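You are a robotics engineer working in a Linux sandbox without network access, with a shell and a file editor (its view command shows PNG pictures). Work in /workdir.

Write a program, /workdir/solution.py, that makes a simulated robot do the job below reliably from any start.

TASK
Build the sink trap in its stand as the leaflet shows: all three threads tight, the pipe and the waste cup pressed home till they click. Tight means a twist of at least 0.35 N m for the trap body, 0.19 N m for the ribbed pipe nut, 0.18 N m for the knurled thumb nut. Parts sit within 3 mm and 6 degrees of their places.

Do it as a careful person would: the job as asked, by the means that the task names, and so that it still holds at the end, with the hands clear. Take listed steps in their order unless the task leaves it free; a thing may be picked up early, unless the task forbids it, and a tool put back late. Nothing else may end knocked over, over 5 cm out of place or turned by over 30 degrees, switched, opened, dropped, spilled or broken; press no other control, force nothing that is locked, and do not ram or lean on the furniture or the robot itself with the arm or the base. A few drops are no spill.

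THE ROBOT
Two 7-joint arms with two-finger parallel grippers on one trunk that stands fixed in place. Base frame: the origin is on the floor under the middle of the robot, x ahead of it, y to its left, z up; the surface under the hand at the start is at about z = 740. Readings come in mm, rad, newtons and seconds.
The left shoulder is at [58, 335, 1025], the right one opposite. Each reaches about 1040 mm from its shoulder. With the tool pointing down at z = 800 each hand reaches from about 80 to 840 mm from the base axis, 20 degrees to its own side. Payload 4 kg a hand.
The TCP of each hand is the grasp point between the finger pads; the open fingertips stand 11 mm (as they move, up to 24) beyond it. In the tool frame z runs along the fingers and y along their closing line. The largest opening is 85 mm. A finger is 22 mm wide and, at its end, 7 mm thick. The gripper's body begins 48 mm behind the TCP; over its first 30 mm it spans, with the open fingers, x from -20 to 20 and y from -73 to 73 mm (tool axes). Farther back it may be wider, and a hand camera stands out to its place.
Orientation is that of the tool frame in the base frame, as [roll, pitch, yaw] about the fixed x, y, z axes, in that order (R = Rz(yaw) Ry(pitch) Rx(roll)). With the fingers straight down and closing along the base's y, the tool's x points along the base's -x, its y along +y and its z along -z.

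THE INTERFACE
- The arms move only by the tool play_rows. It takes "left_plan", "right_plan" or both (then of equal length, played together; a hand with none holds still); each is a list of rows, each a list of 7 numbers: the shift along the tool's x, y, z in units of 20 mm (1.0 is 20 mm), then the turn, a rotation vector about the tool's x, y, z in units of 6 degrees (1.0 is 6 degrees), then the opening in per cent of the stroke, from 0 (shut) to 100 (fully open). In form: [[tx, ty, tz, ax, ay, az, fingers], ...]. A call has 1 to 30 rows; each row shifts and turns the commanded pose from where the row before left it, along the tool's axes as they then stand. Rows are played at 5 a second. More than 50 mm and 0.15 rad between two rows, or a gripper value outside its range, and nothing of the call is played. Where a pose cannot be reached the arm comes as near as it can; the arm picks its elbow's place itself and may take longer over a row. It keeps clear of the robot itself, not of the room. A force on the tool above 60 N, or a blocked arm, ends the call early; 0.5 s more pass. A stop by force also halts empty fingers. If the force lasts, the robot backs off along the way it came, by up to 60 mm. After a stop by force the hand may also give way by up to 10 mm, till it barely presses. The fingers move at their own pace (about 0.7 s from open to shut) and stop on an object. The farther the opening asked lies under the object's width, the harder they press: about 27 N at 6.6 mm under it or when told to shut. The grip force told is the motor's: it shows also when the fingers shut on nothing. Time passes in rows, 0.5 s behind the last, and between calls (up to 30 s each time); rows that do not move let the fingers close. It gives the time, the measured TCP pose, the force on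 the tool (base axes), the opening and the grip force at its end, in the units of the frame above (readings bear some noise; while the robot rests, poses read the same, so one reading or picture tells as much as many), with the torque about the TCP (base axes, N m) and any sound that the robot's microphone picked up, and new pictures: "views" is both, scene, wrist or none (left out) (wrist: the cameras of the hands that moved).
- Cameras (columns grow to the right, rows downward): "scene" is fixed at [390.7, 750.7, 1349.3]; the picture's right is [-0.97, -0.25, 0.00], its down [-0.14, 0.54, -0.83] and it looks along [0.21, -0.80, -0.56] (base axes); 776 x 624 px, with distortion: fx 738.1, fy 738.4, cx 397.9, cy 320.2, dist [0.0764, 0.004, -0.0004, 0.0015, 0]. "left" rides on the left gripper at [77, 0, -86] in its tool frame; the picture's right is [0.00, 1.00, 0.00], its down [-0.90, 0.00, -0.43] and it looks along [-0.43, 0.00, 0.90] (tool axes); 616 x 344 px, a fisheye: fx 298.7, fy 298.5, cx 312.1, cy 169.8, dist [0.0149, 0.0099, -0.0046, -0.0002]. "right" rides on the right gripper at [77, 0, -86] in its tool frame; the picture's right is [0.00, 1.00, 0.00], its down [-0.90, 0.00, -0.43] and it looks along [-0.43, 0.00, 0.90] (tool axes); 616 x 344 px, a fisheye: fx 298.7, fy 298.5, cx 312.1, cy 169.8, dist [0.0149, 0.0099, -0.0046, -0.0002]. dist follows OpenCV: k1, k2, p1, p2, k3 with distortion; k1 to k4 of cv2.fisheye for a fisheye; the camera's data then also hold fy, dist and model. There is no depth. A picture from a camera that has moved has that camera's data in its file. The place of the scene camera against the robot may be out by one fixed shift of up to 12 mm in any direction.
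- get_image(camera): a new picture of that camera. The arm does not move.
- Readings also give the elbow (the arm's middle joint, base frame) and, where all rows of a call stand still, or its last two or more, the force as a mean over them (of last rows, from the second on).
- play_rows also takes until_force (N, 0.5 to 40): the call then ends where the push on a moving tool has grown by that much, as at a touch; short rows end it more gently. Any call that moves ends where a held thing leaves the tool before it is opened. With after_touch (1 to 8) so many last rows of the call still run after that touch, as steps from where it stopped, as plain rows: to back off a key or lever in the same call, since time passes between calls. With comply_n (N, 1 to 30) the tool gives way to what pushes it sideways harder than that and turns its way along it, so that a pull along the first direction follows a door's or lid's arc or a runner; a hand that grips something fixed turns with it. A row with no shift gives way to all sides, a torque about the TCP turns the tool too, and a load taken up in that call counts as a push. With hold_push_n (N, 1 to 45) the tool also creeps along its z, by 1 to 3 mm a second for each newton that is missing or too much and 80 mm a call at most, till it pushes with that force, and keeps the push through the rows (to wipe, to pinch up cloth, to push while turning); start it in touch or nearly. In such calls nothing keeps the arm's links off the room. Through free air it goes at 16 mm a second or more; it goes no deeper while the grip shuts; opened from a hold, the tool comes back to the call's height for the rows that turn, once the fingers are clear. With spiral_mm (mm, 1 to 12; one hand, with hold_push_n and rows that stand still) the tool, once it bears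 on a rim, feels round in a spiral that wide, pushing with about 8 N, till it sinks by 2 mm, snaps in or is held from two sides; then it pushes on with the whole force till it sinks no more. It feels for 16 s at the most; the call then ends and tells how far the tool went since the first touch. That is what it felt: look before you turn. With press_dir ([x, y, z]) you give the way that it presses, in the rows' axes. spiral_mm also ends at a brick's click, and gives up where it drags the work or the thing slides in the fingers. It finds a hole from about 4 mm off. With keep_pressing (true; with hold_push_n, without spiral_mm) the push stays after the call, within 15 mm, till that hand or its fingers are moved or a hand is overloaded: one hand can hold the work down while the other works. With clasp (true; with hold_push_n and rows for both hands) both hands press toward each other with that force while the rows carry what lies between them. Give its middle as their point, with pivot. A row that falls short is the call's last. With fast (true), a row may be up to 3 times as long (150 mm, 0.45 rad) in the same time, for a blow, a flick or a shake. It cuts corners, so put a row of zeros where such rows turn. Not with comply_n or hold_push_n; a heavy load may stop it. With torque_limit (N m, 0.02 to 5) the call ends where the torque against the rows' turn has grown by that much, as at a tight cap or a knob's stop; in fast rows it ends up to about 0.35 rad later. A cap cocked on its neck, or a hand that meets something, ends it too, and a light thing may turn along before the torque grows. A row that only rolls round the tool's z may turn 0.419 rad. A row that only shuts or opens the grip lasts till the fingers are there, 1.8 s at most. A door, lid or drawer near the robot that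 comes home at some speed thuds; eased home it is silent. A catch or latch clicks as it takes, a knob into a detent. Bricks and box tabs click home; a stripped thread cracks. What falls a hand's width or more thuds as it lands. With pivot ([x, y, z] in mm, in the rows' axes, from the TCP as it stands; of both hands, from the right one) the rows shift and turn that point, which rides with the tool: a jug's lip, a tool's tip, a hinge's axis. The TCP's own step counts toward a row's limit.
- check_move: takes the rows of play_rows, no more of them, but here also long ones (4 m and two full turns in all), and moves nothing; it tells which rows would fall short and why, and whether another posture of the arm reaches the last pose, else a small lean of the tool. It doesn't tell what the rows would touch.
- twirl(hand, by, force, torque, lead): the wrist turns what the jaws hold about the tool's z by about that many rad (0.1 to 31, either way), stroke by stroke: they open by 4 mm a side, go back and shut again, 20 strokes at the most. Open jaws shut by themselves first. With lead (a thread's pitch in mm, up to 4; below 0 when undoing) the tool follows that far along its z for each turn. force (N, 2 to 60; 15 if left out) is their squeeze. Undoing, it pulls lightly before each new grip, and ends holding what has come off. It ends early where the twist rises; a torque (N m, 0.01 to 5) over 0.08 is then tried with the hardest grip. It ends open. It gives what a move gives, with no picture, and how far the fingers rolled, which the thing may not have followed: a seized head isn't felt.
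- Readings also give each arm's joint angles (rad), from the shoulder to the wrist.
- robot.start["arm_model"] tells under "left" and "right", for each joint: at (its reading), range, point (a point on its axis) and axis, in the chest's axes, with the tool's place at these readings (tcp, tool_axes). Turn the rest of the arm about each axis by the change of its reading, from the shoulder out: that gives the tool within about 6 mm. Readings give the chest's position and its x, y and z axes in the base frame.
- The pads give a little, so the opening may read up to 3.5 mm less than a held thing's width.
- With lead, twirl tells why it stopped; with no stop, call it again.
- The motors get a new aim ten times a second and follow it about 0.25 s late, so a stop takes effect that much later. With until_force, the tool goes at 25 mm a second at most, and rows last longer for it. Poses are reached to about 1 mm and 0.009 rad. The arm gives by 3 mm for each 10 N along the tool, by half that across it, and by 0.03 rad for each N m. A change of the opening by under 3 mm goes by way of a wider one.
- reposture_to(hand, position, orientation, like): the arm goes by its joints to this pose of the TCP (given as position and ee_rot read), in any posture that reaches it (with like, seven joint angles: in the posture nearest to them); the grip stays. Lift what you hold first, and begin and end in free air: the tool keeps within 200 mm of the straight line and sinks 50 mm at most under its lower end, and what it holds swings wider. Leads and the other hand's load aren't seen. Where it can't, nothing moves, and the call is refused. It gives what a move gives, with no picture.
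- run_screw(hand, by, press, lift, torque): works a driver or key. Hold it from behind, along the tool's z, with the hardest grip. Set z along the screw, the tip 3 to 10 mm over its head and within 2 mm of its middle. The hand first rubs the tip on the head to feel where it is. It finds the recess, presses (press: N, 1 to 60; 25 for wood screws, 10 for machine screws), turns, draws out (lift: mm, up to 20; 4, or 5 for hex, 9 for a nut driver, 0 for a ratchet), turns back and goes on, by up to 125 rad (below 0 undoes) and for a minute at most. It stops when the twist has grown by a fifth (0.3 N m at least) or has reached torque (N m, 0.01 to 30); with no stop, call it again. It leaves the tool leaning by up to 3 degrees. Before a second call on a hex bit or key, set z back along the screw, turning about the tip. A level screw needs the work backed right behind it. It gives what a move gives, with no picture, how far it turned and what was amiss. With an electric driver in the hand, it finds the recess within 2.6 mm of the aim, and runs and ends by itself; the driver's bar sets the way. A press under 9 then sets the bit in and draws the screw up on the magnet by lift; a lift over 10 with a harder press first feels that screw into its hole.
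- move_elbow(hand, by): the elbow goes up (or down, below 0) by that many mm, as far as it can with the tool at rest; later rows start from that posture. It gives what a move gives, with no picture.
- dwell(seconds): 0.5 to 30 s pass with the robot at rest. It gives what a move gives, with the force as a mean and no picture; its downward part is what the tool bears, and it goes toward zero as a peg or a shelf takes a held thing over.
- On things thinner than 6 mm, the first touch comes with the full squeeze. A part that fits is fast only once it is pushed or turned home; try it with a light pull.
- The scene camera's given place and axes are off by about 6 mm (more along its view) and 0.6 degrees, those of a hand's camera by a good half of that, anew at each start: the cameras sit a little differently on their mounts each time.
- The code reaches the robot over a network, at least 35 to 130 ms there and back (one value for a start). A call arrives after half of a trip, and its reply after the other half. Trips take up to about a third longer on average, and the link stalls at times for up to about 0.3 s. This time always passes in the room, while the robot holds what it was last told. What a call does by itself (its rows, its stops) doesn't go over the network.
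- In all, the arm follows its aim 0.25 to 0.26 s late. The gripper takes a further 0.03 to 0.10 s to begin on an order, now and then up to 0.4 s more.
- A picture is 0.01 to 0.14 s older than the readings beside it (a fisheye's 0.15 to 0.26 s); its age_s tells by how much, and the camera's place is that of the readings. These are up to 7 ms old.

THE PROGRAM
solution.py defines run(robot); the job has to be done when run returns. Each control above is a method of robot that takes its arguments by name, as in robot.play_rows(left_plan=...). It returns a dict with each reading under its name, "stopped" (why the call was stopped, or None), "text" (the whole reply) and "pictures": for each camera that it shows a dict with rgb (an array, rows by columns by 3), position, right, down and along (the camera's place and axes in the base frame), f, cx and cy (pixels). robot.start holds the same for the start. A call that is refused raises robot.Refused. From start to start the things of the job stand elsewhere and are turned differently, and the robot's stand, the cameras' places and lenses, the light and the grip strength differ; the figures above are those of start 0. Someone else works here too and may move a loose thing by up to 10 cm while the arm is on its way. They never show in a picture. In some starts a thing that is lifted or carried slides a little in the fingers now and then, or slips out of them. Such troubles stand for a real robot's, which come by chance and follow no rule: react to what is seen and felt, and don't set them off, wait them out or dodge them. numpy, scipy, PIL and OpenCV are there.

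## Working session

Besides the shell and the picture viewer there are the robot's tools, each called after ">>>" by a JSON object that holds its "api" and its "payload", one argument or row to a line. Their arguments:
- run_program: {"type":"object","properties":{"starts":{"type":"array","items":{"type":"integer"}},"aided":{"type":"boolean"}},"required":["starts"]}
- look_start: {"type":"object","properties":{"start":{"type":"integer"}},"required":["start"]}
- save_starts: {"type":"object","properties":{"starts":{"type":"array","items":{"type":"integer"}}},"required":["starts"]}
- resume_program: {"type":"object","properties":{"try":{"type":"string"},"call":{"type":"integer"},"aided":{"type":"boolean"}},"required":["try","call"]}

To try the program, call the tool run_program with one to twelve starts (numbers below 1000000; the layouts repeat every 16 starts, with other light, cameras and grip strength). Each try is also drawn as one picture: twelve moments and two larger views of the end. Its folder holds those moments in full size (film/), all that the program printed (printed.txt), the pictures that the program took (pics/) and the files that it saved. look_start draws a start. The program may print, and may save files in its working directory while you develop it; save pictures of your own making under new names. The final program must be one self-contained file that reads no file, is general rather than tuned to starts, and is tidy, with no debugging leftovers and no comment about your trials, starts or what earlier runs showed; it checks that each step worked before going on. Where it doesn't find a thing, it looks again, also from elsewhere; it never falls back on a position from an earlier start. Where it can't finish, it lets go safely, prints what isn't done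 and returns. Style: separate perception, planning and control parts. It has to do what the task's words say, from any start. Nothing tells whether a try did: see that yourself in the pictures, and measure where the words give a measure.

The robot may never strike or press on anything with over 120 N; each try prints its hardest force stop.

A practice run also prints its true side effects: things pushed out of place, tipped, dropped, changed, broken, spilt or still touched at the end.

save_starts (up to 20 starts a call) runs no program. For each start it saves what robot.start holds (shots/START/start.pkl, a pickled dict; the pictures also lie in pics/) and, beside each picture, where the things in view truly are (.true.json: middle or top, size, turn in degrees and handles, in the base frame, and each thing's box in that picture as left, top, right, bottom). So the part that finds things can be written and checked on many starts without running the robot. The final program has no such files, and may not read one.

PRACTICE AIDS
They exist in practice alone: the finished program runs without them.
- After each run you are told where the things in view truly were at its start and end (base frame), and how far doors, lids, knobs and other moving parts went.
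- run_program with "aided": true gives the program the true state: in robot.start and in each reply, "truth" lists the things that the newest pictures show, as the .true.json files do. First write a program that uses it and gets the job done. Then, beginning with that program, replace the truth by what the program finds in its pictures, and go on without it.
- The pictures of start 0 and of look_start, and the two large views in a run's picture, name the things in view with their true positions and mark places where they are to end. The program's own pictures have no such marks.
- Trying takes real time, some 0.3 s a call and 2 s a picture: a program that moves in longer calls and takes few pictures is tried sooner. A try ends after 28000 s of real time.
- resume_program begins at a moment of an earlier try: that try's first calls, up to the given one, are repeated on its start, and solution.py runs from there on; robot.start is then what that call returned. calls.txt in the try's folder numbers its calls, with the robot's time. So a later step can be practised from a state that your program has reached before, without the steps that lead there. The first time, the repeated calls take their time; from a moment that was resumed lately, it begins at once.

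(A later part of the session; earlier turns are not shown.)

```bash
cd /workdir; cat src/f_find.py
```

```text
# ---------------------------------------------------------------- perception: finding things on the table

def table_grid(low, high, step, z):
    xs, ys = (np.arange(a, b, step) for a, b in zip(low, high))
    return np.stack(np.broadcast_arrays(xs[:, None], ys, z), -1).astype(float)


def seen_as(views, colour, points):
    """From -1 to 1: whether the views show that colour at these points."""
    votes = sum(view.sample(view.likeness(colour), view.project(points), False) for view in views)
    return np.clip(votes, -1, 1)


def find_room(views):
    """Places the board and the leaflet, and takes the cameras' mounts roughly from the board's edges."""
    grid = table_grid((250, -750), (1050, 750), 2.5, Room.BOARD_Z)
    size = tuple(int(n) for n in Room.BOARD[::-1] * 2 / 2.5)
    cover = cv2.boxFilter(seen_as(views, "green", grid), -1, size, borderType=cv2.BORDER_CONSTANT)
    if cover.max() < 0.3:
        raise Trouble("the drying board is not in sight")
    rough = Place(np.array([*grid[np.unravel_index(cover.argmax(), cover.shape)][:2], Room.TABLE_Z]))
    fits = [fit_edges([view for view in views if view.mount is mount], DRYING_BOARD, rough,
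                      (3, 3, 0.5, 0.05, 0.05, 0.1), mount=mount) for mount in {view.mount for view in views}]
    middle = np.mean([fit.place.p for fit in fits], 0)
    return Room(middle[:2], find_leaflet(views, middle))


def refit_room(views, room):
    board = Place(np.array([*room.middle, Room.TABLE_Z]))
    return replace(room, middle=fit_edges(views, DRYING_BOARD, board, (2, 2, 0.5, 0.05, 0.05, 0.1)).place.p[:2])


def fit_mount(views, room, seal, place, others):
    """Fits a camera's mount to its pictures of a seal. Returns the seal's place, or None if they do not agree."""
    mount, near = views[0].mount, neighbours(seal, place, others)
    before, place = mount.error, room.rest(seal, np.eye(3), place.p)
    for _ in range(2):
        place = fit_edges(views, seal, place, (3, 3, 0.3, 0.3, 0.3, 0.01), near, mount=mount).place
    scores = [fit_edges([view], seal, place, [0.1] * 6, near, search=False).edges for view in views]
    trace("  mount", before, mount.error, place.p, np.array(scores))  #dev
    if sorted(scores)[1] > 0.45:
        return place
    mount.set(before)
    return None


def find_leaflet(views, board):
    """The leaflet's sheet: pale just inside its lower edges, and not so just outside."""
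    across, up = np.linspace(-200, 200, 21), np.linspace(10, 70, 7)
    inside = [(6, y, 0) for y in across] + [(x, y, 0) for x in up for y in (-206, 206)]
    outside = [(-4, y, 7) for y in across] + [(x, y, 0) for x in up for y in (-216, 216)]
    places = [Place(board + (x, y, 0), turn(UP * yaw) @ turn([0, -60, 0]))
              for x in range(170, 205, 5) for y in range(-200, 201, 5) for yaw in range(-6, 7, 2)]
    pale = seen_as(views, "pale", np.array([from_frame(place, inside + outside) for place in places]))
    return places[np.argmax(pale @ np.repeat([1, -1], len(inside)))]


class Evidence:
    """What some views say about where each colour is, leaving out all that is known to be something else."""

    def __init__(self, views, room, known=()):
        self.views, self.room, self.open, self.made = views, room, [], {}
        for view in views:
            sheet = np.abs(view.on_plane(room.leaflet)[..., :2] - room.LEAFLET.middle[:2])
            bare = room.on_table(view.on_plane(Place(UP * room.TABLE_Z)), 8)
            bare &= ~(sheet < room.LEAFLET.half[:2] + 6).all(-1)
            bare = cv2.resize(bare.astype(np.uint8), tuple(view.size), interpolation=cv2.INTER_NEAREST)
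            for part, place in known:
                bare &= view.outline(part, place) == 0
            self.open.append(bare)

    def maps(self, colour):
        if colour not in self.made:
            self.made[colour] = [np.minimum(view.likeness(colour), bare) for view, bare in zip(self.views, self.open)]
        return self.made[colour]

    def heat(self, colour, grid):
        """How well the views agree that something of this colour is just over the ground."""
        ground, layers = self.room.ground(grid), []
        for rise in (3, 12, 24):
            points = np.dstack([grid[..., :2], ground + rise])
            seen = np.array([view.sample(image, view.project(points))
                             for view, image in zip(self.views, self.maps(colour))])
            layers.append(np.where(seen < 0, 2 * seen, seen).sum(0) / (np.abs(seen).sum(0) + 1))
        return cv2.GaussianBlur(np.max(layers, 0), (0, 0), 0.6)

    def match(self, part, turns, spot, radius):
        """For each way the part may be turned: the best place near the spot and the area (mm2) that it explains."""
        shifts = table_grid((-radius,) * 2, (radius + 1,) * 2, 2.0, 0).reshape(-1, 3)
        shifts = shifts[np.linalg.norm(shifts, axis=1) <= radius]
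        maps, results = self.maps(part.colour), []
        for R in turns:
            place, total = self.room.rest(part, R, spot), np.zeros(len(shifts))
            for view, image in zip(self.views, maps):
                middle = part.middle(place)
                pixel = view.project(middle)
                if (pixel < -20).any() or (pixel > view.size + 20).any():
                    continue
                mask = view.outline(part, place)
                x, y, w, h = cv2.boundingRect(mask)
                moves = view.project(middle + shifts) - pixel
                pad = int(np.abs(moves).max()) + 2
                if w and h:
                    window = cv2.warpAffine(image, np.float32([[1, 0, pad - x], [0, 1, pad - y]]),
                                            (w + 2 * pad, h + 2 * pad))
                    sums = cv2.matchTemplate(window, mask[y:y + h, x:x + w].astype(np.float32), cv2.TM_CCORR)
                    total += view.sample(sums, moves + pad) * pixel_size(view, middle) ** 2
            results.append((total.max(), self.room.rest(part, R, spot + shifts[total.argmax()])))
        return sorted(results, key=lambda result: -result[0])

    def cover(self, part, place):
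        """The area that the part explains there, and what share of its outline that is."""
        area = whole = 0.0
        for view, image, bare in zip(self.views, self.maps(part.colour), self.open):
            mask = view.outline(part, place) > 0
            area += image[mask].sum() * pixel_size(view, place.p) ** 2
            whole += (view.usable * bare)[mask].sum() * pixel_size(view, place.p) ** 2
        return area, area / max(whole, 200)


def pixel_size(view, point):
    return np.linalg.norm(point - view.camera.p) / view.focal[0]


def resting_turns(part):
    """The ways in which a part can lie on the table."""
    if part is STAND:
        return [turn(UP * yaw) for yaw in range(0, 180, 12)]
    if part.is_seal:
        return [np.eye(3)]
    rolls = [turn(UP * roll) for roll in (range(0, 360, 30) if part is BODY else [0])]
    turns = [turn([0, tilt, 0]) @ roll for tilt in (0, 180) for roll in rolls]
    tilt = LYING.get(part, 90)
    sides = [turn(UP * roll) for roll in ((75, 180, 285) if part is BODY else [0])]
    return turns + [turn(UP * yaw) @ turn([0, tilt, 0]) @ side for yaw in range(0, 360, 24) for side in sides]


@dataclass
class Sighting:
    place: Place
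    area: float
    share: float
    edges: float

    @property
    def sure(self):
        return self.edges > 0.52 and self.share > 0.15 or self.edges > 0.44 and self.share > 0.45

    @property
    def worth(self):
        return max(self.area, 0) ** 0.25 * self.edges


def settle(evidence, part, place, others=()):
    """Fits a part closely from a rough place. If it stands and fits poorly, it may be level or lean off a step."""
    views, room, tilt = evidence.views, evidence.room, 2 if part is STAND else 7
    spread = (2.5, 2.5, 2.5, tilt, tilt, 0.1 if part.round else 8)
    fit = fit_edges(views, part, place, spread, others)
    if 0.3 < fit.edges < 0.62 and abs(fit.place.axis[2]) > 0.85:
        guesses = room.levelled(part, fit.place), room.leaning(part, fit.place)
        fit = better(fit, [fit_edges(views, part, guess, np.multiply(spread, (1, 1, 0.6, 0.4, 0.4, 1)), others)
                           for guess in guesses if guess], by=0)
    if part is PIPE and band_darkness(views, part.flipped(fit.place)) > band_darkness(views, fit.place):
        fit = fit_edges(views, part, part.flipped(fit.place), spread, others)
    return Sighting(fit.place, *evidence.cover(part, fit.place), fit.edges)


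def band_darkness(views, place):
    """How much darker the pipe is where its black band should be than to both sides of that."""
    (radius, low), (_, high) = PIPE.pieces[0].band
    out, total = heading(np.arange(0, 360, 10)), 0.0
    points = from_frame(place, out[:, None] * radius + UP * np.linspace(low - 5, high + 5, 17)[:, None])
    for view in views:
        pixels = view.project(points[(unit(view.camera.p - points[:, 8]) * (out @ place.R.T)).sum(1) > 0.35])
        if len(pixels):
            light = view.sample(view.tints[2], pixels)[view.sample(view.usable, pixels, False).all(1)]
            total += (np.minimum(light[:, :4].max(1), light[:, -4:].max(1)) - light[:, 4:-4].min(1)).sum()
    return total


def best_sighting(evidence, part, matches):
    """The best of the closely fitted matches: an upright one, and two more that differ in how the part lies."""
    tried = [next(place for _, place in matches if place.tilt < 1)]
    for area, place in matches:
        if len(tried) < 3 and area > 0.5 * matches[0][0] and all(
                angle_between(place.axis, other.axis) > 40 for other in tried):
            tried.append(place)
    return max((settle(evidence, part, place) for place in tried), key=lambda sighting: sighting.worth)


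def find_alike(evidence, parts, colour, grid):
    """Finds parts of one colour within a grid on the table; those not seen are left out."""
    heat, blobs = evidence.heat(colour, grid) * evidence.room.on_table(grid, 15), []
    while len(blobs) < len(parts) + 3 and heat.max() > (0.25 if colour == "pale" else 0.0):
        spot = grid[np.unravel_index(heat.argmax(), heat.shape)]
        matches = {part: evidence.match(part, resting_turns(part), spot, int(part.span)) for part in parts}
        likeliest = max(parts, key=lambda part: matches[part][0][0])
        area, place = matches[likeliest][0]
        blobs.append({part: best_sighting(evidence, part, rough) for part, rough in matches.items()
                      if rough[0][0] > max(0.5 * area, 50)})
        skin = (from_frame(place, likeliest.skin) - grid[0, 0])[:, 1::-1] / (grid[1, 0, 0] - grid[0, 0, 0])
        taken = cv2.fillConvexPoly(np.zeros(heat.shape, np.uint8), cv2.convexHull(np.int32(skin)), 1)
        heat[(cv2.dilate(taken, np.ones((7, 7))) > 0) | (np.linalg.norm(grid - spot, axis=-1) < 12)] = -1
    worth = np.array([[blob[part].worth if part in blob else 0 for blob in blobs] for part in parts])
    return {parts[i]: blobs[k][parts[i]]
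            for i, k in zip(*linear_sum_assignment(worth, maximize=True)) if worth[i, k] > 0}


def find_parts(views, room, parts, known=()):
    """Finds these parts anywhere on the table, the large ones first so that they explain their pixels."""
    grid, found = table_grid(room.middle + room.TABLE[0], room.middle + room.TABLE[1], 4.0, 0), {}
    for colour in ("pale", "brown", "blue", "red", "black"):
        alike = [part for part in parts if colour == ("pale" if part.colour in ("white", "grey") else part.colour)]
        if alike:
            evidence = Evidence(views, room, [*known, *found.items()])
            seen = find_alike(evidence, alike, colour, grid)
            for part in alike: trace("  found", part.name, seen.get(part))  #dev
            found.update({part: sighting.place for part, sighting in seen.items() if sighting.sure})
    return found


def find_again(views, room, part, place, others):
    """The part's exact place if it is still about there, else None. One that stands flat is set on the ground."""
    evidence, near = Evidence(views, room, others), neighbours(part, place, others)
    guesses = [place]
    if part in (PIPE_NUT, THUMB_NUT) and abs(place.axis[2]) > 0.85:
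        guesses.append(part.flipped(place))
    if part is BODY and abs(place.axis[2]) < 0.5:
        guesses += [place.turned(turn(place.axis * roll), place.p) for roll in range(30, 360, 30)]
    seen = max((settle(evidence, part, guess, near) for guess in guesses), key=lambda sighting: sighting.edges)
    trace("  again", part.name, seen)  #dev
    if min(seen.edges, fit_edges(views[-1:], part, seen.place, [0.3] * 6, near, search=False).edges) < 0.4:
        return None
    flat = room.levelled(part, seen.place)
    if angle_between(flat.axis, seen.place.axis) < 4 and np.linalg.norm(flat.p - seen.place.p) < 3:
        fit = fit_edges(views, part, flat, (2, 2, 0.2, 0.2, 0.2, 0.1 if part.round else 2), near, search=False)
        if fit.edges > seen.edges - 0.04 or part.is_seal:
            return fit.place
    return seen.place


def neighbours(part, place, others):
    return [(other, where) for other, where in others
            if np.linalg.norm(other.middle(where) - part.middle(place)) < other.span + part.span + 30]


def find_upright(view, part, place, others, within=3):
    """The exact place of a part that stands upright at a known height, or None if it is not about there."""
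    fit = fit_edges([view], part, place, (within, within, 0.3, 0.3, 0.3, 0.1 if part.round else 5), others)
    trace("  upright", part.name, fit.place.p - place.p, "yaw %.1f edges %.2f/%.0f" % (wrap(fit.place.yaw - place.yaw), fit.edges, fit.length))  #dev
    return fit.place if fit.edges > 0.36 else None


def better(fit, rivals, by):
    """The fit, unless a rival is clearly better."""
    rival = max(rivals, key=lambda other: other.edges)
    return rival if rival.edges > fit.edges + by else fit


def ring_points(seal, place):
    radius, height = seal.pieces[0].profile.mean(0)
    return from_frame(place, heading(np.arange(0, 360, 6)) * radius + UP * height)


def shows_ring(view, seal, place, others):
    """From -1 to 1: whether the seal's colour is there, where it would be in sight."""
    points = ring_points(seal, place)
    pixels = view.project(points[in_sight(view, points, others)])
    return view.sample(view.likeness(seal.colour), pixels).mean() if len(pixels) > 5 else 0.0


def catching_places(seal, seat, rim):
    """The ways in which a seal can stick round its tube: nearly level at any height, or cocked over the rim."""
    low = seal.middle(seat)[2]
    for tilt in range(8, 49, 6):
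        rise = seal.radius * np.sin(np.radians(tilt))
        lowest = low + rise - 2 if tilt < 10 else max(low + rise - 2, rim - 7)
        for way, height in itertools.product(np.arange(0, 360, 15), np.arange(lowest, rim + 3, 2.5)):
            R, off = turn(heading(way + 90) * tilt), heading(way) * max(1.5, tilt / 8.5)
            yield Place(np.array([*seat.p[:2], height]) + off - R[:, 2] * seal.height / 2, R)


def find_seal(view, seal, seat, rim, others):
    """Where a seal lies that was let go over a tube: on its seat, caught on the rim or stuck between; else None."""
    def fit_from(guess):
        return fit_edges([view], seal, guess, (1.5, 1.5, 1.5, 3, 3, 0.1), others)

    def is_there(fit):
        return fit.edges > 0.5 and shows_ring(view, seal, fit.place, others) > 0

    guesses = list(catching_places(seal, seat, rim))
    coloured = cv2.GaussianBlur(np.maximum(view.likeness(seal.colour), 0), (0, 0), 2.5)
    cover = view.sample(coloured, view.project([ring_points(seal, guess) for guess in guesses])).mean(1)
    fits = [fit for fit in map(fit_from, [seat, *(guesses[k] for k in np.argsort(-cover)[:7])]) if is_there(fit)]
    trace("  seal", seal.name, *["%.2f t%.0f z%.0f |" % (fit.edges, fit.place.tilt, fit.place.p[2] - seat.p[2]) for fit in fits[:1] + sorted(fits[1:], key=lambda f: -f.edges)[:2]])  #dev
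    return better(fits[0], fits, by=0.04).place if fits else None


def find_in_hand(view, part, hold):
    """Where a held part really is in the tool's frame, or None if it is not seen there."""
    def fit_from(guess):
        spread = (1.0, 0.8, 1.0, 3, 3, 0.1) if part.is_seal else (0.45, 0.4, 1.5, 0.7, 3, 0.1 if part.round else 3)
        return fit_edges([view], part, carried_by(view.tool, guess), spread, axes=view.tool.R,
                         pivot=from_frame(view.tool, pads))

    pads = UP * (finger_reach(view.opening) - (2 if part.is_seal else 8))
    fit = fit_from(hold)
    first = fit.edges  #dev
    if part.is_seal:
        fit = better(fit, [fit_from(hold.turned(turn([sag, tip, 0]), pads))
                           for sag in signed(0, 5) for tip in signed(0, 6)], by=0)
    if fit.edges < 0.62:
        fit = better(fit, [fit_from(guess) for guess in slid(hold, pads)], by=0.1)
    trace("  in hand", part.name, relative_to(view.tool, fit.place).p - hold.p, np.degrees(Rotation.from_matrix(relative_to(view.tool, fit.place).R @ hold.R.T).as_rotvec()), "edges %.2f -> %.2f" % (first, fit.edges))  #dev
    return relative_to(view.tool, fit.place) if fit.edges > 0.36 else None


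def slid(hold, pads):
    """Ways in which a part may have tipped about the pads, or moved along or across them."""
    return [*(hold.turned(turn([0, tip, 0]), pads).moved(UP * drop)
              for drop in (0, -5, 5) for tip in (0, -8, 8, -18, 18)),
            *(hold.moved([x, 0, 0]) for x in (-6, -3, 3, 6))]
```

```bash
cd /workdir; sed -n 1,300p src/g_plan.py
```

```text
# ---------------------------------------------------------------- planning: what is known

@dataclass(frozen=True)
class Grip:
    """Where a part is gripped: how high over its foot, how far behind the fingertips, how wide and off its axis."""
    height: float
    depth: float
    width: float
    aside: float = 0.0

    @property
    def openings(self):
        """How far the fingers open for it, the roomier first. A wall is pinched with one finger inside the part."""
        if self.aside:
            return (self.width + 26,) if self.width > 10 else (self.width + 6,)
        return min(85, self.width + 17), self.width + 9


@dataclass(frozen=True)
class Thread:
    """Turns from first touch to the end, the last degrees over which it stiffens, and twists: asked and aimed at."""
    turns: float
    pitch: float
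    ramp: float
    tight: float
    limit: float

    @property
    def travel(self):
        return self.turns * self.pitch


@dataclass(frozen=True)
class Seal:
    """How far a seal drops past its tube's rim, how it is hooked over that (pairs of dip and slack), and how
    far the fingers first open, so that they still guide it.

    Should it catch: how far under the rim the fingertips centre it, and their opening to push it down.
    """
    drop: float
    hooking: tuple
    loosened: float
    centred_at: float
    tamping: float


GRIPS = {STAND: Grip(36, 10, 15.5, 34), BOWL: Grip(48, 10, 58), BOWL_SEAL: Grip(2, 3.8, 6.4, 25.7),
         BODY: Grip(63, 5, 38), PIPE: Grip(60, 12, 30), PIPE_SEAL: Grip(3, 4.8, 6.8, 16.1), PIPE_NUT: Grip(10, 6, 48),
         CUP: Grip(34.5, 7.5, 56), GASKET: Grip(2.2, 4, 8.4, 24.4), FLANGE: Grip(13, 6, 58),
         THUMB_NUT: Grip(24.5, 7.5, 27.5)}
BARREL = Grip(42, 8, 56)
LYING_GRIPS = {BODY: [BARREL, GRIPS[BODY]], FLANGE: [Grip(4, 6, 36)]}
THREADS = {BODY: Thread(3, 2.0, 16, 0.35, 0.6), PIPE_NUT: Thread(3, 2.4, 33, 0.19, 0.42),
           THUMB_NUT: Thread(6, 1.0, 39, 0.18, 0.28)}
SEALS = {BOWL_SEAL: Seal(12, ((8, 0),), 6, 12, 50), PIPE_SEAL: Seal(54.5, ((13, 3), (6, 0.2)), 3.2, 3, 33.5),
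         GASKET: Seal(3, ((5, 0),), 6, 5, 47)}
FIRST_TWIST, LAST_TWIST = 45, 320
SEATED_WITHIN = {BOWL: 6, BODY: 2.2, PIPE_NUT: 9, FLANGE: 7, THUMB_NUT: 5}
SNAPS = (PIPE, CUP)
SEATS = {STAND: 0, BOWL: 20, BOWL_SEAL: 70, BODY: 74, PIPE: 118.5, PIPE_SEAL: 142, PIPE_NUT: 133, CUP: 180,
         GASKET: 220, FLANGE: 213, THUMB_NUT: 216}
GOES_ON = {BOWL: STAND, BOWL_SEAL: BOWL, BODY: BOWL, PIPE: BODY, PIPE_SEAL: PIPE, PIPE_NUT: PIPE, CUP: PIPE,
           GASKET: CUP, FLANGE: CUP, THUMB_NUT: FLANGE}


class Arm:
    """One arm: where its hand is, how far it is open and what it carries.

    At `home` the fingers point down; at `level` they point ahead, with the wrist bent up.
    """
    UPPER_ARM, FOREARM, HAND = 420.8, 314.3, 309.5

    def __init__(self, name, side):
        self.name, self.side, self.mount = name, side, Mount()
        self.shoulder = np.array([58.0, 335.0 * side, 1025.0])
        self.home = Pose(np.array([390.0, 385.0 * side, 1020.0]), 175.0 * side)
        self.level = Pose(np.array([660.0, 350.0 * side, 1100.0]), 170.0 * side, (81.0, -14.0 * side))
        self.pose, self.opening, self.asked = self.home, 85.0, 85.0
        self.part = self.hold = self.grasp = None

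    def outward(self, point):
        return heading(bearing(point - self.shoulder))

    def twist(self, pose):
        """How far the wrist is wound; 180 is the middle of its range."""
        return self.side * (pose.yaw - bearing(pose.p - self.shoulder))

    def stretch(self, pose):
        return np.linalg.norm(pose.backed(self.HAND).p - self.shoulder)

    def elbow(self, pose):
        """Where the elbow is at its highest."""
        line = pose.backed(self.HAND).p - self.shoulder
        stretch, line = np.linalg.norm(line), unit(line)
        along = min((self.UPPER_ARM ** 2 - self.FOREARM ** 2 + stretch ** 2) / (2 * stretch), self.UPPER_ARM)
        return self.shoulder + line * along + unit(UP - line * line[2]) * np.sqrt(self.UPPER_ARM ** 2 - along ** 2)

    def reaches(self, pose, spare=0):
        """Whether the arm gets there with its elbow up, its wrist within its limits and clear of the trunk."""
        wrist = pose.backed(self.HAND).p
        return (262 + spare <= np.linalg.norm(wrist - self.shoulder) <= 724 - spare and 30 <= self.twist(pose) <= 325
                and np.hypot(*wrist[:2]) > 300 and np.linalg.norm(wrist - self.shoulder * (1, -1, 1)) > 190
                and angle_between(wrist - self.elbow(pose), pose.R[:, 2]) < 110)

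    def pose_at(self, point, R):
        return Pose.of(point, R, bearing(point - self.shoulder) + 180 * self.side)

    def above(self, point, twist=180):
        return Pose(np.array(point, float), bearing(point - self.shoulder) + twist * self.side)

    def drawn_in(self, pose):
        """The pose, brought towards the shoulder till it is in reach."""
        while self.stretch(pose) > 722 and np.linalg.norm((pose.p - self.shoulder)[:2]) > 300:
            pose = pose.moved(-3 * self.outward(pose.p))
        return pose


@cache
def hand_points(opening):
    wrist = [heading(np.arange(0, 360, 30)) * 48 - UP * z for z in range(170, 370, 30)]
    return np.vstack([*(block.skin(8) for block in finger_blocks(opening)[::4]),
                      *(block.skin(18) for block in finger_blocks(opening) + HAND_BLOCKS), *wrist])


class World:
    """The room, the parts as last seen, those already built up, and the arms."""

    def __init__(self):
        self.left, self.right = self.arms = Arm("left", 1), Arm("right", -1)
        self.room, self.places, self.built = None, {}, []
        self.site, self.failed_grasps = None, []

    def others(self, *parts):
        return [(part, place) for part, place in self.places.items() if part not in parts]

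    def surroundings(self):
        """The room, with the stand's plate as a thing to lie on once it is set up."""
        return replace(self.room, stand=self.places[STAND]) if self.built else self.room

    def other(self, arm):
        return self.left if arm is self.right else self.right

    def shift_tower(self, part, place):
        """Takes in a new sighting of a built part: all that is built goes with it."""
        shift = (place.p - self.places[part].p) * (1, 1, 0)
        self.places.update({other: self.places[other].moved(shift) for other in self.built})
        self.places[part] = replace(self.places[part], R=turn(UP * place.yaw))

    def add(self, part, place):
        self.places[part] = place
        self.built.append(part)

    def seat(self, part):
        """Where the part belongs, over the one that it goes on."""
        below = self.places[GOES_ON[part]]
        return Place(np.array([*below.at(GOES_ON[part].height)[:2], self.places[STAND].p[2] + SEATS[part]]))

    def turning_left(self, part):
        """How far a threaded part should still turn, by its height over its seat."""
        return (self.places[part].p[2] - self.seat(part).p[2]) / THREADS[part].pitch * 360

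    def rim(self, seal):
        """The height of the rim that a seal has to pass."""
        return self.seat(seal).p[2] + SEALS[seal].drop

    def top(self):
        return max(part.highest(self.places[part]) for part in self.built)

    def clearance(self, arm, pose, opening, ignore=(), now=False, ground=True):
        """The least distance from the hand in that pose to the room and the parts.

        With `now`, what it carries and the other hand count too.
        """
        if self.room is None:
            return 100.0
        points = hand_points(round(opening))
        if now and arm.part:
            points = np.vstack([points, from_frame(arm.hold, arm.part.skin)])
        points = from_frame(pose, points)
        gaps = [self.room.distance(points).min(), self.headroom(points) if ground else 100]
        low, high = points.min(0), points.max(0)
        for part, place in self.others(*ignore):
            middle, reach = part.middle(place), part.span + 40
            if (middle > low - reach).all() and (middle < high + reach).all():
                gaps.append(part.distance(place, points[((points - middle) ** 2).sum(1) < reach ** 2]).min(initial=40))
        if now:
            other = self.other(arm)
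            local = into_frame(other.pose, points)
            close = local[(np.abs(local - (0, 0, -170)) < (140, 140, 240)).all(1)]
            gaps += [block.distance(close).min(initial=40) for block in finger_blocks(other.opening) + HAND_BLOCKS]
        return min(gaps)

    def headroom(self, points):
        return (points[:, 2] - self.room.ground(points)).min()


def cheapest(options, penalty, accept=None):
    """The best of (cost, option) pairs. The dearer penalty is only worked out as needed; None rules one out."""
    queue = [(cost, k, False, option) for k, (cost, option) in enumerate(options)]
    heapq.heapify(queue)
    while queue:
        cost, k, priced, option = heapq.heappop(queue)
        if priced and (accept is None or accept(option)):
            return option
        extra = None if priced else penalty(option)
        if extra is not None:
            heapq.heappush(queue, (cost + extra, k, True, option))
    return None


def crowding(gap, least=2.0):
    """The penalty for passing this close to something."""
    return None if gap < least else 3 * max(0.0, 14 - gap)


def awkwardness(arm, pose):
    lean = np.array([*pose.lean, 0])
    in_line = abs(lean @ arm.outward(pose.p)) if np.linalg.norm(lean) > 32 else 0
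    return (0.3 * np.linalg.norm(lean) + 0.3 * in_line + abs(arm.twist(pose) - 180) / 25
            + max(0, arm.stretch(pose) - 640) / 12)


def detour(arm, pose):
    """The cost of getting there from where the hand is; the first part of the way counts most."""
    return np.sqrt(effort(arm.pose, pose.at_height(arm.pose.p[2]))) / 3


# ---------------------------------------------------------------- planning: paths

def route(world, arm, goal):
    """Poses that lead to the goal clear of everything: straight if possible, else up, over or round."""
    start, opening = arm.pose, max(arm.opening, arm.asked)

    def gap(pose):
        return world.clearance(arm, pose, opening, now=True)

    def lifted(pose, z):
        return arm.drawn_in(pose.at_height(max(z, pose.p[2])))

    ends = [(start.p, gap(start)), (goal.p, gap(goal))]

    def shortfall(stops):
        worst = 0.0
        for a, b in zip([start, *stops], stops):
            for share in np.linspace(0, 1, int(effort(a, b) / 22) + 2)[1:]:
                pose = a.towards(b, share)
                wanted = min(22, *(own - 2 + 0.2 * np.linalg.norm(pose.p - end) for end, own in ends))
                worst = max(worst, wanted - gap(pose), arm.stretch(pose) - 730, 255 - arm.stretch(pose))
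                if worst > 15:
                    return None
        return 60 * worst

    ways = [[goal]]
    for z in (860, 900, 950, 1000, 1050, 1100):
        up, over = lifted(start, z), lifted(goal, z)
        ways += [[up, goal], [over, goal], [up, over, goal]]
        for x, y in ((340, 150), (430, 250), (560, 280), (680, 150)):
            aside = lifted(replace(start.towards(goal, 0.5), p=np.array([x, y * arm.side, z], float)), z)
            ways += [[aside, goal], [up, aside, over, goal]]
    ways = [[b for a, b in zip([start, *way], way) if effort(a, b) > 1 or b is goal] for way in ways]
    way = cheapest([(sum(effort(a, b) + 40 for a, b in zip([start, *way], way)), way) for way in ways], shortfall)
    if way is None:
        raise Trouble(f"no clear path for the {arm.name} hand")
    return way


def effort(a, b):
    """The length of a move, a degree counting as much as six millimetres."""
    return max(np.linalg.norm(b.p - a.p), 6 * (abs(b.yaw - a.yaw) + np.linalg.norm(np.subtract(b.lean, a.lean))))


# ---------------------------------------------------------------- planning: grasps and places to set down

@dataclass(frozen=True)
class Grasp:
    """`slant` is the angle between the fingers and the part's axis; `opening` is that before the grip."""
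    arm: Arm
    part: Part
    pose: Pose
    hold: Place
    slant: float
    opening: float
    grip: Grip


def closing_lines(place):
    if 50 < place.tilt < 130:
        level = unit(np.cross(place.axis, UP))
        return [side * turn(place.axis * roll) @ level for side in (1, -1) for roll in signed(0, 10, 20)]
    lines = heading(np.arange(0, 360, 15))
    return unit(lines - np.outer(lines @ place.axis, place.axis))


@cache
def gripped_band(part, grip):
    """The points of a part's axis, near the grip, at which it is as wide as the grip."""
    axis = UP * (grip.height + np.arange(-12, 12.1, 0.5))[:, None]
    return axis[np.abs(part.distance(Place(UP * 0), axis + (0, grip.aside + grip.width / 2, 0))) < 1.6]
```

```bash
cd /workdir; sed -n 300,600p src/g_plan.py
```

```text
    return axis[np.abs(part.distance(Place(UP * 0), axis + (0, grip.aside + grip.width / 2, 0))) < 1.6]


def pad_cover(part, grip, hold):
    """What share of the gripped band lies on the pads."""
    across, _, along = from_frame(hold, gripped_band(part, grip)).T
    return 1.0 if part.is_seal else np.mean((np.abs(across) < 9.5) & (along < finger_reach(grip.width) - 1))


def grasps(arm, part, place, slants):
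    """All grasps of the part that the arm reaches, each with a first cost."""
    grips = LYING_GRIPS.get(part, [GRIPS[part]]) if place.tilt > 60 else [GRIPS[part]]
    shorts = (0, 1.7, 2.4) if part.is_seal else (0, 2.5) if place.tilt < 50 else (0, 2.5, 5)
    floor = part.lowest(place)
    for grip, line, slant in itertools.product(grips, closing_lines(place), slants):
        along = turn(line * slant) @ -place.axis
        across = np.cross(line, along)
        tips = place.at(grip.height) + line * grip.aside + along * grip.depth
        plain = arm.pose_at(tips - along * finger_reach(grip.width), np.array([across, line, along]).T)
        if angle_between(along, -UP) > 56 or not all(
                arm.reaches(pose) for pose in (plain, plain.backed(50), arm.drawn_in(plain.backed(110)))):
            continue
        low = abs(across[2]) > 0.25 and tips[2] - 11 * abs(across[2]) < floor + 2
        base_cost = awkwardness(arm, plain) + detour(arm, plain) + 15 * grips.index(grip)
        for short, shift in itertools.product(shorts, (0, 3, 6, 9) if low else (0,)):
            pose = plain.backed(short).moved(across * np.sign(across[2]) * shift)
            hold = relative_to(pose, place)
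            cover = pad_cover(part, grip, hold)
            for opening in grip.openings if cover > 0.45 else ():
                cost = base_cost + 3 * short + shift + 30 * (1 - cover) + 6 * (opening < grip.openings[0])
                yield cost, Grasp(arm, part, pose, hold, abs(slant), opening, grip)


def grasp_penalty(world, grasp):
    arm, part, pose = grasp.arm, grasp.part, grasp.pose
    tips = min(world.headroom(from_frame(pose, hand_points(round(w)))) for w in (grasp.grip.width, grasp.opening))
    if tips < (-0.4 if part.is_seal else 1.2):
        return None
    own = part.distance(world.places[part], from_frame(pose, hand_points(round(grasp.opening)))).min()
    gap = min(world.clearance(arm, pose.backed(back), grasp.opening, [part], ground=False) for back in (0, 25, 55))
    crowded = crowding(gap, least=1 if part.is_seal else 2)
    if own < 1.5 or crowded is None:
        return None
    return crowded + 40 * sum(effort(pose, failed) < 130 for failed in world.failed_grasps)


def placing_turns(hold, tilt, yaws):
    """Orientations of the hand in which the held part stands at that tilt."""
    now = FINGERS_DOWN @ hold.axis
    wanted = min((turn([0, sign * tilt, 0]) @ UP for sign in (1, -1)), key=lambda axis: -axis @ now)
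    return [turn(UP * yaw) @ swing(now, wanted) @ FINGERS_DOWN for yaw in yaws]


def pose_for(arm, hold, R, foot):
    return arm.pose_at(foot - R @ hold.p, R)


def plan_building(world, arm, part, hold):
    """The pose in which the arm holds the part on its seat."""
    def penalty(pose):
        rise = world.top() + 30 - world.seat(part).p[2]
        if not (arm.reaches(pose) and arm.reaches(pose.moved(UP * rise))):
            return None
        return crowding(min(world.clearance(arm, pose.moved(UP * up), GRIPS[part].openings[0], world.built)
                            for up in (8, rise)))

    poses = [pose_for(arm, hold, R, world.seat(part).p) for R in placing_turns(hold, 0, range(0, 360, 15))]
    return cheapest([(abs(arm.twist(pose) - 180) / 10 + detour(arm, pose), pose) for pose in poses], penalty)


def laying_pose(world, arm, seal, dip, slack):
    """Near the hand's pose: the held seal round its tube, and the fingertips just over the rim.

    The seal's free side dips by so many degrees, and it is off the trap's axis to that side by the slack.
    """
    now = carried_by(arm.pose, arm.hold)
    inner_tip = np.array([(x, 8.5 * np.sign(arm.hold.p[1]), finger_reach(arm.opening)) for x in (-9, 9)])
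    free_side = heading(bearing(seal.middle(now) - from_frame(arm.pose, inner_tip.mean(0))))
    R = swing(now.axis, UP + free_side * np.tan(np.radians(dip))) @ arm.pose.R
    pose = Pose.of(world.seat(seal).p + free_side * slack - R @ seal.middle(arm.hold), R, arm.pose.yaw)
    return pose.moved(UP * (world.rim(seal) + 0.3 - from_frame(pose, inner_tip)[:, 2].min()))


def plan_direct_grasp(world, part, accept):
    """A grasp with which the part can go straight onto the trap."""
    place = world.places[part]
    if place.tilt > 50:
        return None
    options = [(cost + 2 * grasp.slant, grasp)
               for arm in world.arms for cost, grasp in grasps(arm, part, place, signed(0, 3, 6, 9, 13, 18))]
    return cheapest(options, lambda grasp: grasp_penalty(world, grasp),
                    lambda grasp: plan_building(world, grasp.arm, part, grasp.hold) and accept(grasp.arm, grasp.pose))


def plan_moving_grasp(world, part, accept):
    """A grasp with which the part can be set down better: upright, or from upside down at least lying."""
    place = world.places[part]
    slants = signed(0, 3, 6, 10, 15, 20, 26, 32, 38, 45, 52, 70, 80, 90, 100, 110, 128, 135, 142)
    options = []
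    for arm in world.arms:
        for cost, grasp in grasps(arm, part, place, slants):
            if grasp.slant < 55:
                options.append((cost + 0.7 * grasp.slant, grasp))
            elif place.tilt > 50:
                options.append((cost + 200, grasp))

    def can_set_down(grasp):
        return accept(grasp.arm, grasp.pose) and plan_setting_down(world, grasp, accept)

    return cheapest(options, lambda grasp: grasp_penalty(world, grasp), can_set_down)


def free_spots(world, arm, part):
    """Flat spots with room around them, within easy reach and out of the way of the building."""
    room, spots = world.room, table_grid((310, -380), (680, 400), 20.0, 800).reshape(-1, 3)
    around = room.ground(spots[:, None] + heading(np.arange(0, 360, 20)) * (part.span + 8))
    good = (np.ptp(around, axis=1) == 0) & (around[:, 0] == room.ground(spots)) & room.on_table(spots, 80)
    good &= ~in_the_way(world.site, spots, part.span + 25)
    good &= np.abs(np.linalg.norm((spots - arm.shoulder)[:, :2], axis=1) - 500) < 170
    gaps = np.min([np.linalg.norm((spots - other.middle(place))[:, :2], axis=1) - other.span
                   for other, place in world.others(part)], 0) - part.span
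    now = arm.pose.p if arm.part else world.places[part].p
    costs = np.linalg.norm((spots - now)[:, :2], axis=1) / 40 + np.maximum(70 - gaps, 0) / 2
    return sorted(zip(costs[good & (gaps > 20)], spots[good & (gaps > 20)]), key=lambda pair: pair[0])[:12]


def landing_tilt(grasp, drop):
    """The tilt at which a held part is down, but for that drop, before the fingers are.

    That is upright, lying or about to fall flat.
    """
    slant, skin = angle_between(grasp.hold.axis, -UP), from_frame(grasp.hold, grasp.part.skin)
    for tilt in (0,) if slant < 62 else range(LYING.get(grasp.part, 90), 104, 12):
        up = placing_turns(grasp.hold, tilt, [0])[0][2]
        if slant - tilt < 62 and (hand_points(round(grasp.grip.width)) @ up).min() + drop > (skin @ up).min() + 1:
            return tilt
    return None


def can_be_stood_up(world, part, place):
    """Whether a hand could take a part that lies there from near enough to its top."""
    later = copy(world)
    later.places = {**world.places, part: place}
    return any(grasp_penalty(later, grasp) is not None
               for arm in world.arms for _, grasp in grasps(arm, part, place, signed(38, 45)))


def plan_setting_down(world, grasp, accept, drop=0):
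    """The pose in which the held part is down on a free spot, but for that drop; the stand goes to the site."""
    arm, part, hold = grasp.arm, grasp.part, grasp.hold
    drop += 5 * part.is_seal
    tilt = landing_tilt(grasp, drop)
    if tilt is None:
        return None
    if part is STAND:
        now = bearing(placing_turns(hold, 0, [0])[0] @ hold.R[:, 0])
        spots, yaws = [(0, world.site.p)], (90 - now, 270 - now)
    else:
        spots, yaws = free_spots(world, arm, part), range(0, 360, 30)
    options = []
    for (cost, spot), R in itertools.product(spots, placing_turns(hold, tilt, yaws)):
        place = world.room.rest(part, R @ hold.R, spot)
        pose = pose_for(arm, hold, R, place.p + UP * drop)
        if arm.reaches(pose) and arm.reaches(pose.moved(UP * 50)):
            in_line = abs(place.axis @ arm.outward(spot))
            options.append((cost + awkwardness(arm, pose) + detour(arm, pose) + 15 * in_line, pose))

    def penalty(pose):
        if world.headroom(from_frame(pose, hand_points(round(grasp.grip.width)))) < 0.5:
            return None
        opening = grasp.grip.openings[0]
        return crowding(min(world.clearance(arm, pose.backed(back), opening, [part], ground=False) for back in (0, 50)))

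    def leads_on(pose):
        return tilt == 0 or can_be_stood_up(world, part, world.room.settled(part, carried_by(pose, hold)))

    return cheapest(options, penalty, lambda pose: leads_on(pose) and accept(arm, pose))


def centred(hold, grasp):
    """A part's place in the hand once the fingers have pushed it to their middle."""
    height = grasp.grip.height
    return Place(hold.p + (0, (grasp.hold.at(height) - hold.at(height))[1], 0), grasp.hold.R)


# ---------------------------------------------------------------- planning: where to look from

SURVEYS = [[(650, 130, 1025, 170, 22), (650, 330, 1025, 170, 22), (450, 330, 1050, 45, 0), (430, 120, 1050, 5, 0)],
           [(400, 130, 1030, 150, 0), (700, 150, 1030, 195, 32), (605, 400, 1010, 195, 22), (380, 380, 1020, 230, 0),
            (385, 165, 1035, 30, 0)]]


def viewing_pose(world, arm, target, twist, height, ahead=0, aside=0):
    """A free pose over the target, which then lies so far towards the camera and to its side."""
    pose = arm.above(target + UP * height, twist)
    pose = arm.drawn_in(pose.moved(-pose.R @ [ahead, aside, 0]))
    while world.clearance(arm, pose, 85, now=True) < 14 and pose.p[2] < 1090:
        pose = arm.drawn_in(pose.moved(UP * 15))
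    return pose


def calibration_poses(world, arm, target):
    return [viewing_pose(world, arm, target, *spec) for spec in
            [(290, 110, 0, 30), (235, 60, 50, -30), (180, 30), (180, 55, 55), (125, 110, -10, -30), (70, 45)]]


def searching_poses(world, arm, target):
    twist = np.clip(arm.twist(arm.pose), 90, 270)
    return [viewing_pose(world, arm, target, twist + more, 150, -25) for more in (-45, 45)]


def inspecting_pose(world, arm):
    top = np.array([*world.places[world.built[-1]].p[:2], world.top()])
    return viewing_pose(world, arm, top, np.clip(arm.twist(arm.pose), 110, 250), 48, 35)


def closing_along(arm, point, line):
    """The hand upright at the point, turned no more than it takes to close along that bearing."""
    poses = [Pose(np.array(point, float), line + 90 + 180 * k) for k in range(-4, 4)]
    return min((pose for pose in poses if 45 <= arm.twist(pose) <= 310), key=lambda pose: abs(pose.yaw - arm.pose.yaw))


def outlet_pose(world, arm):
    """Over the trap, with the camera on the outlet's side as far as the wrist allows."""
    body = world.places[BODY]
    twist = np.clip(arm.twist(arm.pose_at(body.p, turn(UP * (body.yaw + 180)) @ FINGERS_DOWN)), 50, 310)
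    return viewing_pose(world, arm, np.array([*body.p[:2], world.top()]), twist, 48, 10)


# ---------------------------------------------------------------- planning: the site

def in_the_way(site, points, radius):
    """Whether things there would hinder the work at the site or the hand that holds it from the side."""
    back, aside, _ = np.moveaxis(into_frame(site, points), -1, 0)
    return (np.hypot(back, aside) < 100 + radius) | (np.hypot(back - np.clip(back, 0, 330), aside) < 68 + radius)


def plan_site(world):
    """Where to build: level, in reach of both hands and with few parts to clear away.

    The site's x axis points to the side from which the left hand holds the trap. Returns it and those parts.
    """
    room, stand, options = world.room, world.places[STAND], []
    tried = [room.rest(STAND, turn(UP * 90), spot) for spot in table_grid((380, -120), (610, 121), 15.0, 0).reshape(-1, 3)]
    for place in tried + ([stand] if stand.tilt < 1 else []):
        under = room.ground(from_frame(place, table_grid((-80, -70), (81, 71), 5.0, 0)))
        if under.max() > place.p[2] + 1 or under[7:-7, 5:-5].min() < place.p[2] - 1 or under.max() == room.RIB_Z:
            continue
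        if not all(arm.reaches(arm.above(place.at(320))) for arm in world.arms):
            continue
        gaps = {part: STAND.distance(place, from_frame(where, part.skin)).min() for part, where in world.others(STAND)}
        if any(gaps[part] < 25 for part in gaps if part.is_seal):
            continue
        for side in (95, 105, 115, 125):
            site = Place(place.p, turn(UP * side))
            if all(world.left.reaches(holding_pose(site, part).backed(back), 10)
                   for part in (BOWL, CUP) for back in (0, 80)):
                blocking = [part for part, where in world.others(STAND) if not part.is_seal and (
                    gaps[part] < 18 or part not in (BOWL, BODY) and in_the_way(site, part.middle(where), part.span))]
                cost = 100 * len(blocking) + np.hypot(place.p[0] - 530, place.p[1]) / 2 + abs(side - 110) / 2
                options.append((cost + (0 if place is stand else 70), site, blocking))
    if not options:
        raise Trouble("there is no room to build")
    return min(options, key=lambda option: option[0])[1:]


def holding_pose(site, part):
    """The left hand lying on its side, camera on top, round the bowl's collar or the cup's."""
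    pitch, height, short = (82, 62, 6) if part is BOWL else (88, 206, 8)
    return Pose(site.at(height), site.yaw, tuple(-site.R[:2, 0] * pitch)).backed(short)
```

```bash
cd /workdir; sed -n 1,300p src/i_job.py
```

```text
# ---------------------------------------------------------------- the job: looking

def survey(rig, poses=SURVEYS[0]):
    """Pictures of the whole table from both hands."""
    views = []
    for x, y, z, yaw, lean in poses:
        views += rig.look_from({arm: Pose(np.array([x, y * arm.side, z], float), yaw * arm.side, (lean, 0))
                                for arm in rig.world.arms})
    go_home(rig, *rig.world.arms)
    return views


def locate(rig, parts, views=None):
    """Looks for these parts in the pictures, then over the whole table, then again from other places.

    One that is still missing may lie where another is thought to be, so then all loose parts are sorted out anew.
    """
    world = rig.world
    for part in parts:
        world.places.pop(part, None)
    for poses in ([None] if views else []) + SURVEYS:
        missing = [part for part in parts if part not in world.places]
        if missing:
            seen = survey(rig, poses) if poses else views
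            world.places.update(find_parts(seen, world.surroundings(), missing, world.others()))
    if any(part not in world.places for part in parts):
        loose = [part for part in PARTS if part not in world.built]
        world.places.update(find_parts(seen, world.surroundings(), loose, world.others(*loose)))
    report("located", *parts)  #dev


def calibrate(rig):
    """Each hand looks at a seal from all round, which tells how its camera really sits."""
    world = rig.world
    targets = {world.left: BOWL_SEAL, world.right: GASKET}
    for _ in range(3):
        locate(rig, [seal for seal in targets.values() if seal not in world.places])
        poses = {arm: calibration_poses(world, arm, world.places[seal].p)
                 for arm, seal in targets.items() if seal in world.places}
        views = [view for goals in zip(*poses.values()) for view in rig.look_from(dict(zip(poses, goals)))]
        for arm in poses:
            seal = targets[arm]
            place = fit_mount([view for view in views if view.mount is arm.mount], world.room, seal,
                              world.places.pop(seal), world.others())
            if place:
                world.places[targets.pop(arm)] = place
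        if not targets:
            return
    raise Trouble("the cameras could not be set")


def take_stock(rig):
    world = rig.world
    for arm in world.arms:
        rig.reposture(arm, arm.home)
    views = survey(rig)
    world.room = find_room(views)
    locate(rig, PARTS, views)
    calibrate(rig)
    world.room = refit_room(views, world.room)


def look_at_tower(rig, arm, pose, part, within=3):
    """Finds that built part exactly, seen from the pose; a held part is found in the hand as well."""
    world = rig.world
    for yaw in (0, 50, -50):
        turned = pose.turned(yaw, world.places[part].p)
        if yaw and not arm.reaches(turned):
            continue
        view, = rig.look_from({arm: arm.drawn_in(turned)})
        others = world.others(part)
        if arm.part:
            arm.hold = find_in_hand(view, arm.part, arm.hold) or arm.hold
            others.append((arm.part, carried_by(arm.pose, arm.hold)))
        place = find_upright(view, part, world.places[part], others, within)
        if place:
            world.shift_tower(part, place)
            report("tower", part)  #dev
            return view
    find_tower(rig)
    raise Trouble(f"the {part.name} is not where it was built")


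def find_tower(rig):
    """Looks for the stand over the whole table. An empty one that has been moved has to be set up anew."""
    world = rig.world
    stand = find_parts(survey(rig), world.room, [STAND], world.others(*world.built)).get(STAND)
    if stand and world.built == [STAND] and np.linalg.norm(stand.p - world.site.p) > 10:
        world.places[STAND], world.built = stand, []
    elif stand:
        world.shift_tower(STAND, stand)
        world.site = replace(world.site, p=world.places[STAND].p)


# ---------------------------------------------------------------- the job: taking and setting down

def go_home(rig, *arms):
    for arm in arms:
        if np.linalg.norm(arm.pose.lean) > 70:
            rig.travel({arm: arm.level})
            rig.reposture(arm, arm.home)
    away = {arm: arm.home for arm in arms if effort(arm.pose, arm.home) > 15}
    if away:
        rig.travel(away)


def pick_up(rig, part, planner):
    """Looks at the part from close by and lifts it. Returns the arm, or None if the planner has no grasp."""
    world = rig.world
    for _ in range(5):
        if part not in world.places:
            locate(rig, [part])
        if part not in world.places:
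            raise Trouble(f"the {part.name} is nowhere to be seen")
        grasp = planner(world, part, rig.can_reach)
        trace("grasp", part.name, grasp and (grasp.arm.name, grasp.pose, grasp.slant, grasp.opening))  #dev
        if grasp is None:
            return None
        arm = grasp.arm
        try:
            grasp = planner(world, part, rig.can_reach) if look_closely(rig, grasp) else None
            if grasp and grasp.arm is arm and effort(arm.pose, grasp.pose.backed(45)) < 200:
                take(rig, grasp)
                return arm
        except Trouble:
            world.failed_grasps += [grasp.pose] if grasp else []
            raise
    raise Trouble(f"the {part.name} does not stay where it is seen")


def look_closely(rig, grasp):
    """Looks at the part on the way to gripping it. Returns whether it is still there; if not, it is looked for."""
    world, arm, part = rig.world, grasp.arm, grasp.part
    go_home(rig, world.other(arm))
    arm.asked = grasp.opening
    views = [rig.look_from({arm: arm.drawn_in(grasp.pose.backed(back))})[0] for back in (110, 45)]
    place = find_again(views, world.surroundings(), part, world.places[part], world.others(part))
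    if place is None:
        poses = searching_poses(world, arm, world.places[part].p)
        locate(rig, [part], [rig.look_from({arm: pose})[0] for pose in poses])
        return False
    world.places[part] = place
    report("close", part)  #dev
    return True


def reach_in(rig, arm, pose, distance, within=0.6):
    """Comes to a pose along the fingers, or to a touch just short of it. Backs off if anything is in the way."""
    rig.align(arm, pose.backed(distance), within=1.0)
    if rig.feel(arm, pose, force=5, step=4):
        short = into_frame(arm.pose, pose.p)[2]
        trace("  touch, short by %.1f" % short, rig.read(arm, "force"))  #dev
        if short > 2:
            rig.move(arm, pose.backed(distance))
            raise Trouble(f"the {arm.name} hand met something")
        pose = pose.backed(max(short, 0) + 0.3)
    rig.align(arm, pose, within)


def take(rig, grasp):
    world, arm, part = rig.world, grasp.arm, grasp.part
    arm.asked = grasp.opening
    reach_in(rig, arm, grasp.pose, 45, within=0.4 if part.is_seal else 0.6)
    rig.fingers(arm, 0)
    trace("  gripped", part.name, arm.opening, rig.read(arm, "finger_force"), arm.pose.p - grasp.pose.p, rig.read(arm, "force"))  #dev
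    if abs(arm.opening - grasp.grip.width) > (2 if part.is_seal else 4):
        let_go(rig, arm, grasp.opening)
        raise Trouble(f"the {part.name} was not gripped well")
    arm.part, arm.grasp, arm.hold = part, grasp, centred(relative_to(arm.pose, world.places.pop(part)), grasp)
    rig.move(arm, arm.drawn_in(arm.pose.moved(UP * 35)))
    report("lifted", part)  #dev


def let_go(rig, arm, opening, back=50):
    arm.part = None
    rig.fingers(arm, min(opening, 85))
    rig.move(arm, arm.drawn_in(arm.pose.backed(back)))


def set_down(rig, arm):
    """Sets the held part down on the table, feeling for it."""
    world, part = rig.world, arm.part
    for height in (35, 8):
        grasp = replace(arm.grasp, hold=arm.hold)
        pose = next(filter(None, (plan_setting_down(world, grasp, rig.can_reach, drop) for drop in (0, 6, 14))), None)
        trace("set down", part.name, pose)  #dev
        if pose is None:
            raise Trouble(f"there is no place for the {part.name}")
        rig.travel({arm: pose.moved(UP * height)}, still=2)
        if height > 10:
            arm.hold = find_in_hand(rig.look(arm), part, arm.hold) or arm.hold
    rig.feel(arm, pose.moved(-UP * 16), force=3, step=1.5)
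    trace("  touched", arm.pose.p - pose.p)  #dev
    world.places[part] = world.room.settled(part, carried_by(arm.pose, arm.hold))
    let_go(rig, arm, max(grasp.grip.openings[0], GRIPS[part].openings[0]))
    report("set down", part)  #dev


def empty_hands(rig):
    for arm in rig.world.arms:
        if arm.part:
            set_down(rig, arm)


def shift_part(rig, part):
    go_home(rig, *rig.world.arms)
    arm = pick_up(rig, part, plan_moving_grasp)
    if arm is None:
        raise Trouble(f"the {part.name} cannot be gripped where it lies")
    set_down(rig, arm)
    return arm


def fetch(rig, part):
    """Gets the part into a hand so that it can be built in, turning it up or bringing it nearer first if need be."""
    for _ in range(5):
        arm = pick_up(rig, part, plan_direct_grasp)
        if arm:
            return arm
        shift_part(rig, part)
    raise Trouble(f"the {part.name} does not come upright")


def set_up_stand(rig):
    """Clears a site that both hands reach, and puts the stand there."""
    world = rig.world
    empty_hands(rig)
    if STAND not in world.places:
        locate(rig, [STAND])
    if STAND not in world.places:
        raise Trouble("the stand is nowhere to be seen")
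    world.site, blocking = plan_site(world)
    trace("site", world.site.p, world.site.yaw, [part.name for part in blocking])  #dev
    for part in blocking:
        shift_part(rig, part)
    if not np.allclose(world.site.p, world.places[STAND].p):
        shift_part(rig, STAND)
    stand = world.places[STAND]
    world.places[STAND] = world.room.rest(STAND, turn(UP * stand.yaw), stand.p)
    world.built.append(STAND)


# ---------------------------------------------------------------- the job: putting a part on the trap

def line_up(rig, arm, offset=(0, 0, 0)):
    """Brings the held part just over the trap, on its axis. Returns the pose in which it would be seated."""
    world, part = rig.world, arm.part
    for looked in (False, True):
        pose = plan_building(world, arm, part, arm.hold)
        if pose is None:
            set_down(rig, arm)
            raise Trouble(f"the {part.name} cannot be built in as it is held")
        rise = world.top() - world.seat(part).p[2]
        if not looked:
            look_at_tower(rig, arm, pose.moved(UP * (rise + 25) + heading(pose.yaw) * 55), GOES_ON[part])
    pose = pose.moved(turn(UP * pose.yaw) @ offset)
    rig.move(arm, pose.moved(UP * (rise + 25)), pose.moved(UP * (rise + 7)))
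    rig.align(arm, pose.moved(UP * (rise + 7)))
    report("lined up", part, GOES_ON[part])  #dev
    return pose


def insert(rig, arm):
    """Lowers the held part till it rests on its seat or thread; one that snaps is pressed till it clicks."""
    world, part = rig.world, arm.part
    rest = THREADS[part].travel if part in THREADS else 0
    for offset in [(0, 0, 0), (0, 0, 0), (1.6, 0, 0), (-1.6, 0, 0), (0, 1.4, 0), (0, -1.4, 0)]:
        seated = line_up(rig, arm, offset)
        over = arm.pose
        rig.heard("snap")
        rig.feel(arm, seated.moved(UP * (rest - 6)), force=4, step=2)
        trace("  first touch", arm.pose.p - seated.p, rig.read(arm, "force"), rig.sounds)  #dev
        if part in SNAPS and arm.pose.p[2] - seated.p[2] < 9:
            rig.feel(arm, arm.pose.moved(-UP * 12), force=9, step=1)
        gap = arm.pose.p[2] - seated.p[2] - rest
        trace("  inserted", part.name, "gap %.1f" % gap, rig.read(arm, "force"), rig.sounds)  #dev
        if rig.heard("snap") if part in SNAPS else gap < SEATED_WITHIN[part]:
            upright = turn(UP * carried_by(arm.pose, arm.hold).yaw)
            world.add(part, Place(world.seat(part).at(rest), upright))
            leave_tower(rig, arm)
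            if part is PIPE_NUT and gap > 2.5:
                tamp(rig, arm, part, arm.pose.yaw + 90, opening=36)
            return
        rig.move(arm, over.moved(UP * 10))
    set_down(rig, arm)
    raise Trouble(f"the {part.name} does not go in")


def lay_seal(rig, arm):
    """Hooks the pinched seal over its tube, with the inner fingertip at the rim, and lets it drop."""
    world, seal = rig.world, arm.part
    line_up(rig, arm)
    look_at_tower(rig, arm, arm.pose, GOES_ON[seal], within=0.8)
    way = [laying_pose(world, arm, seal, dip, slack) for dip, slack in SEALS[seal].hooking]
    for pose in [way[0].moved(UP * 8), *way]:
        rig.align(arm, pose, within=0.4)
        trace("  low", arm.pose.p - pose.p, rig.read(arm, "force"), arm.hold, truly(seal), truly(GOES_ON[seal]))  #dev
    world.add(seal, world.seat(seal))
```

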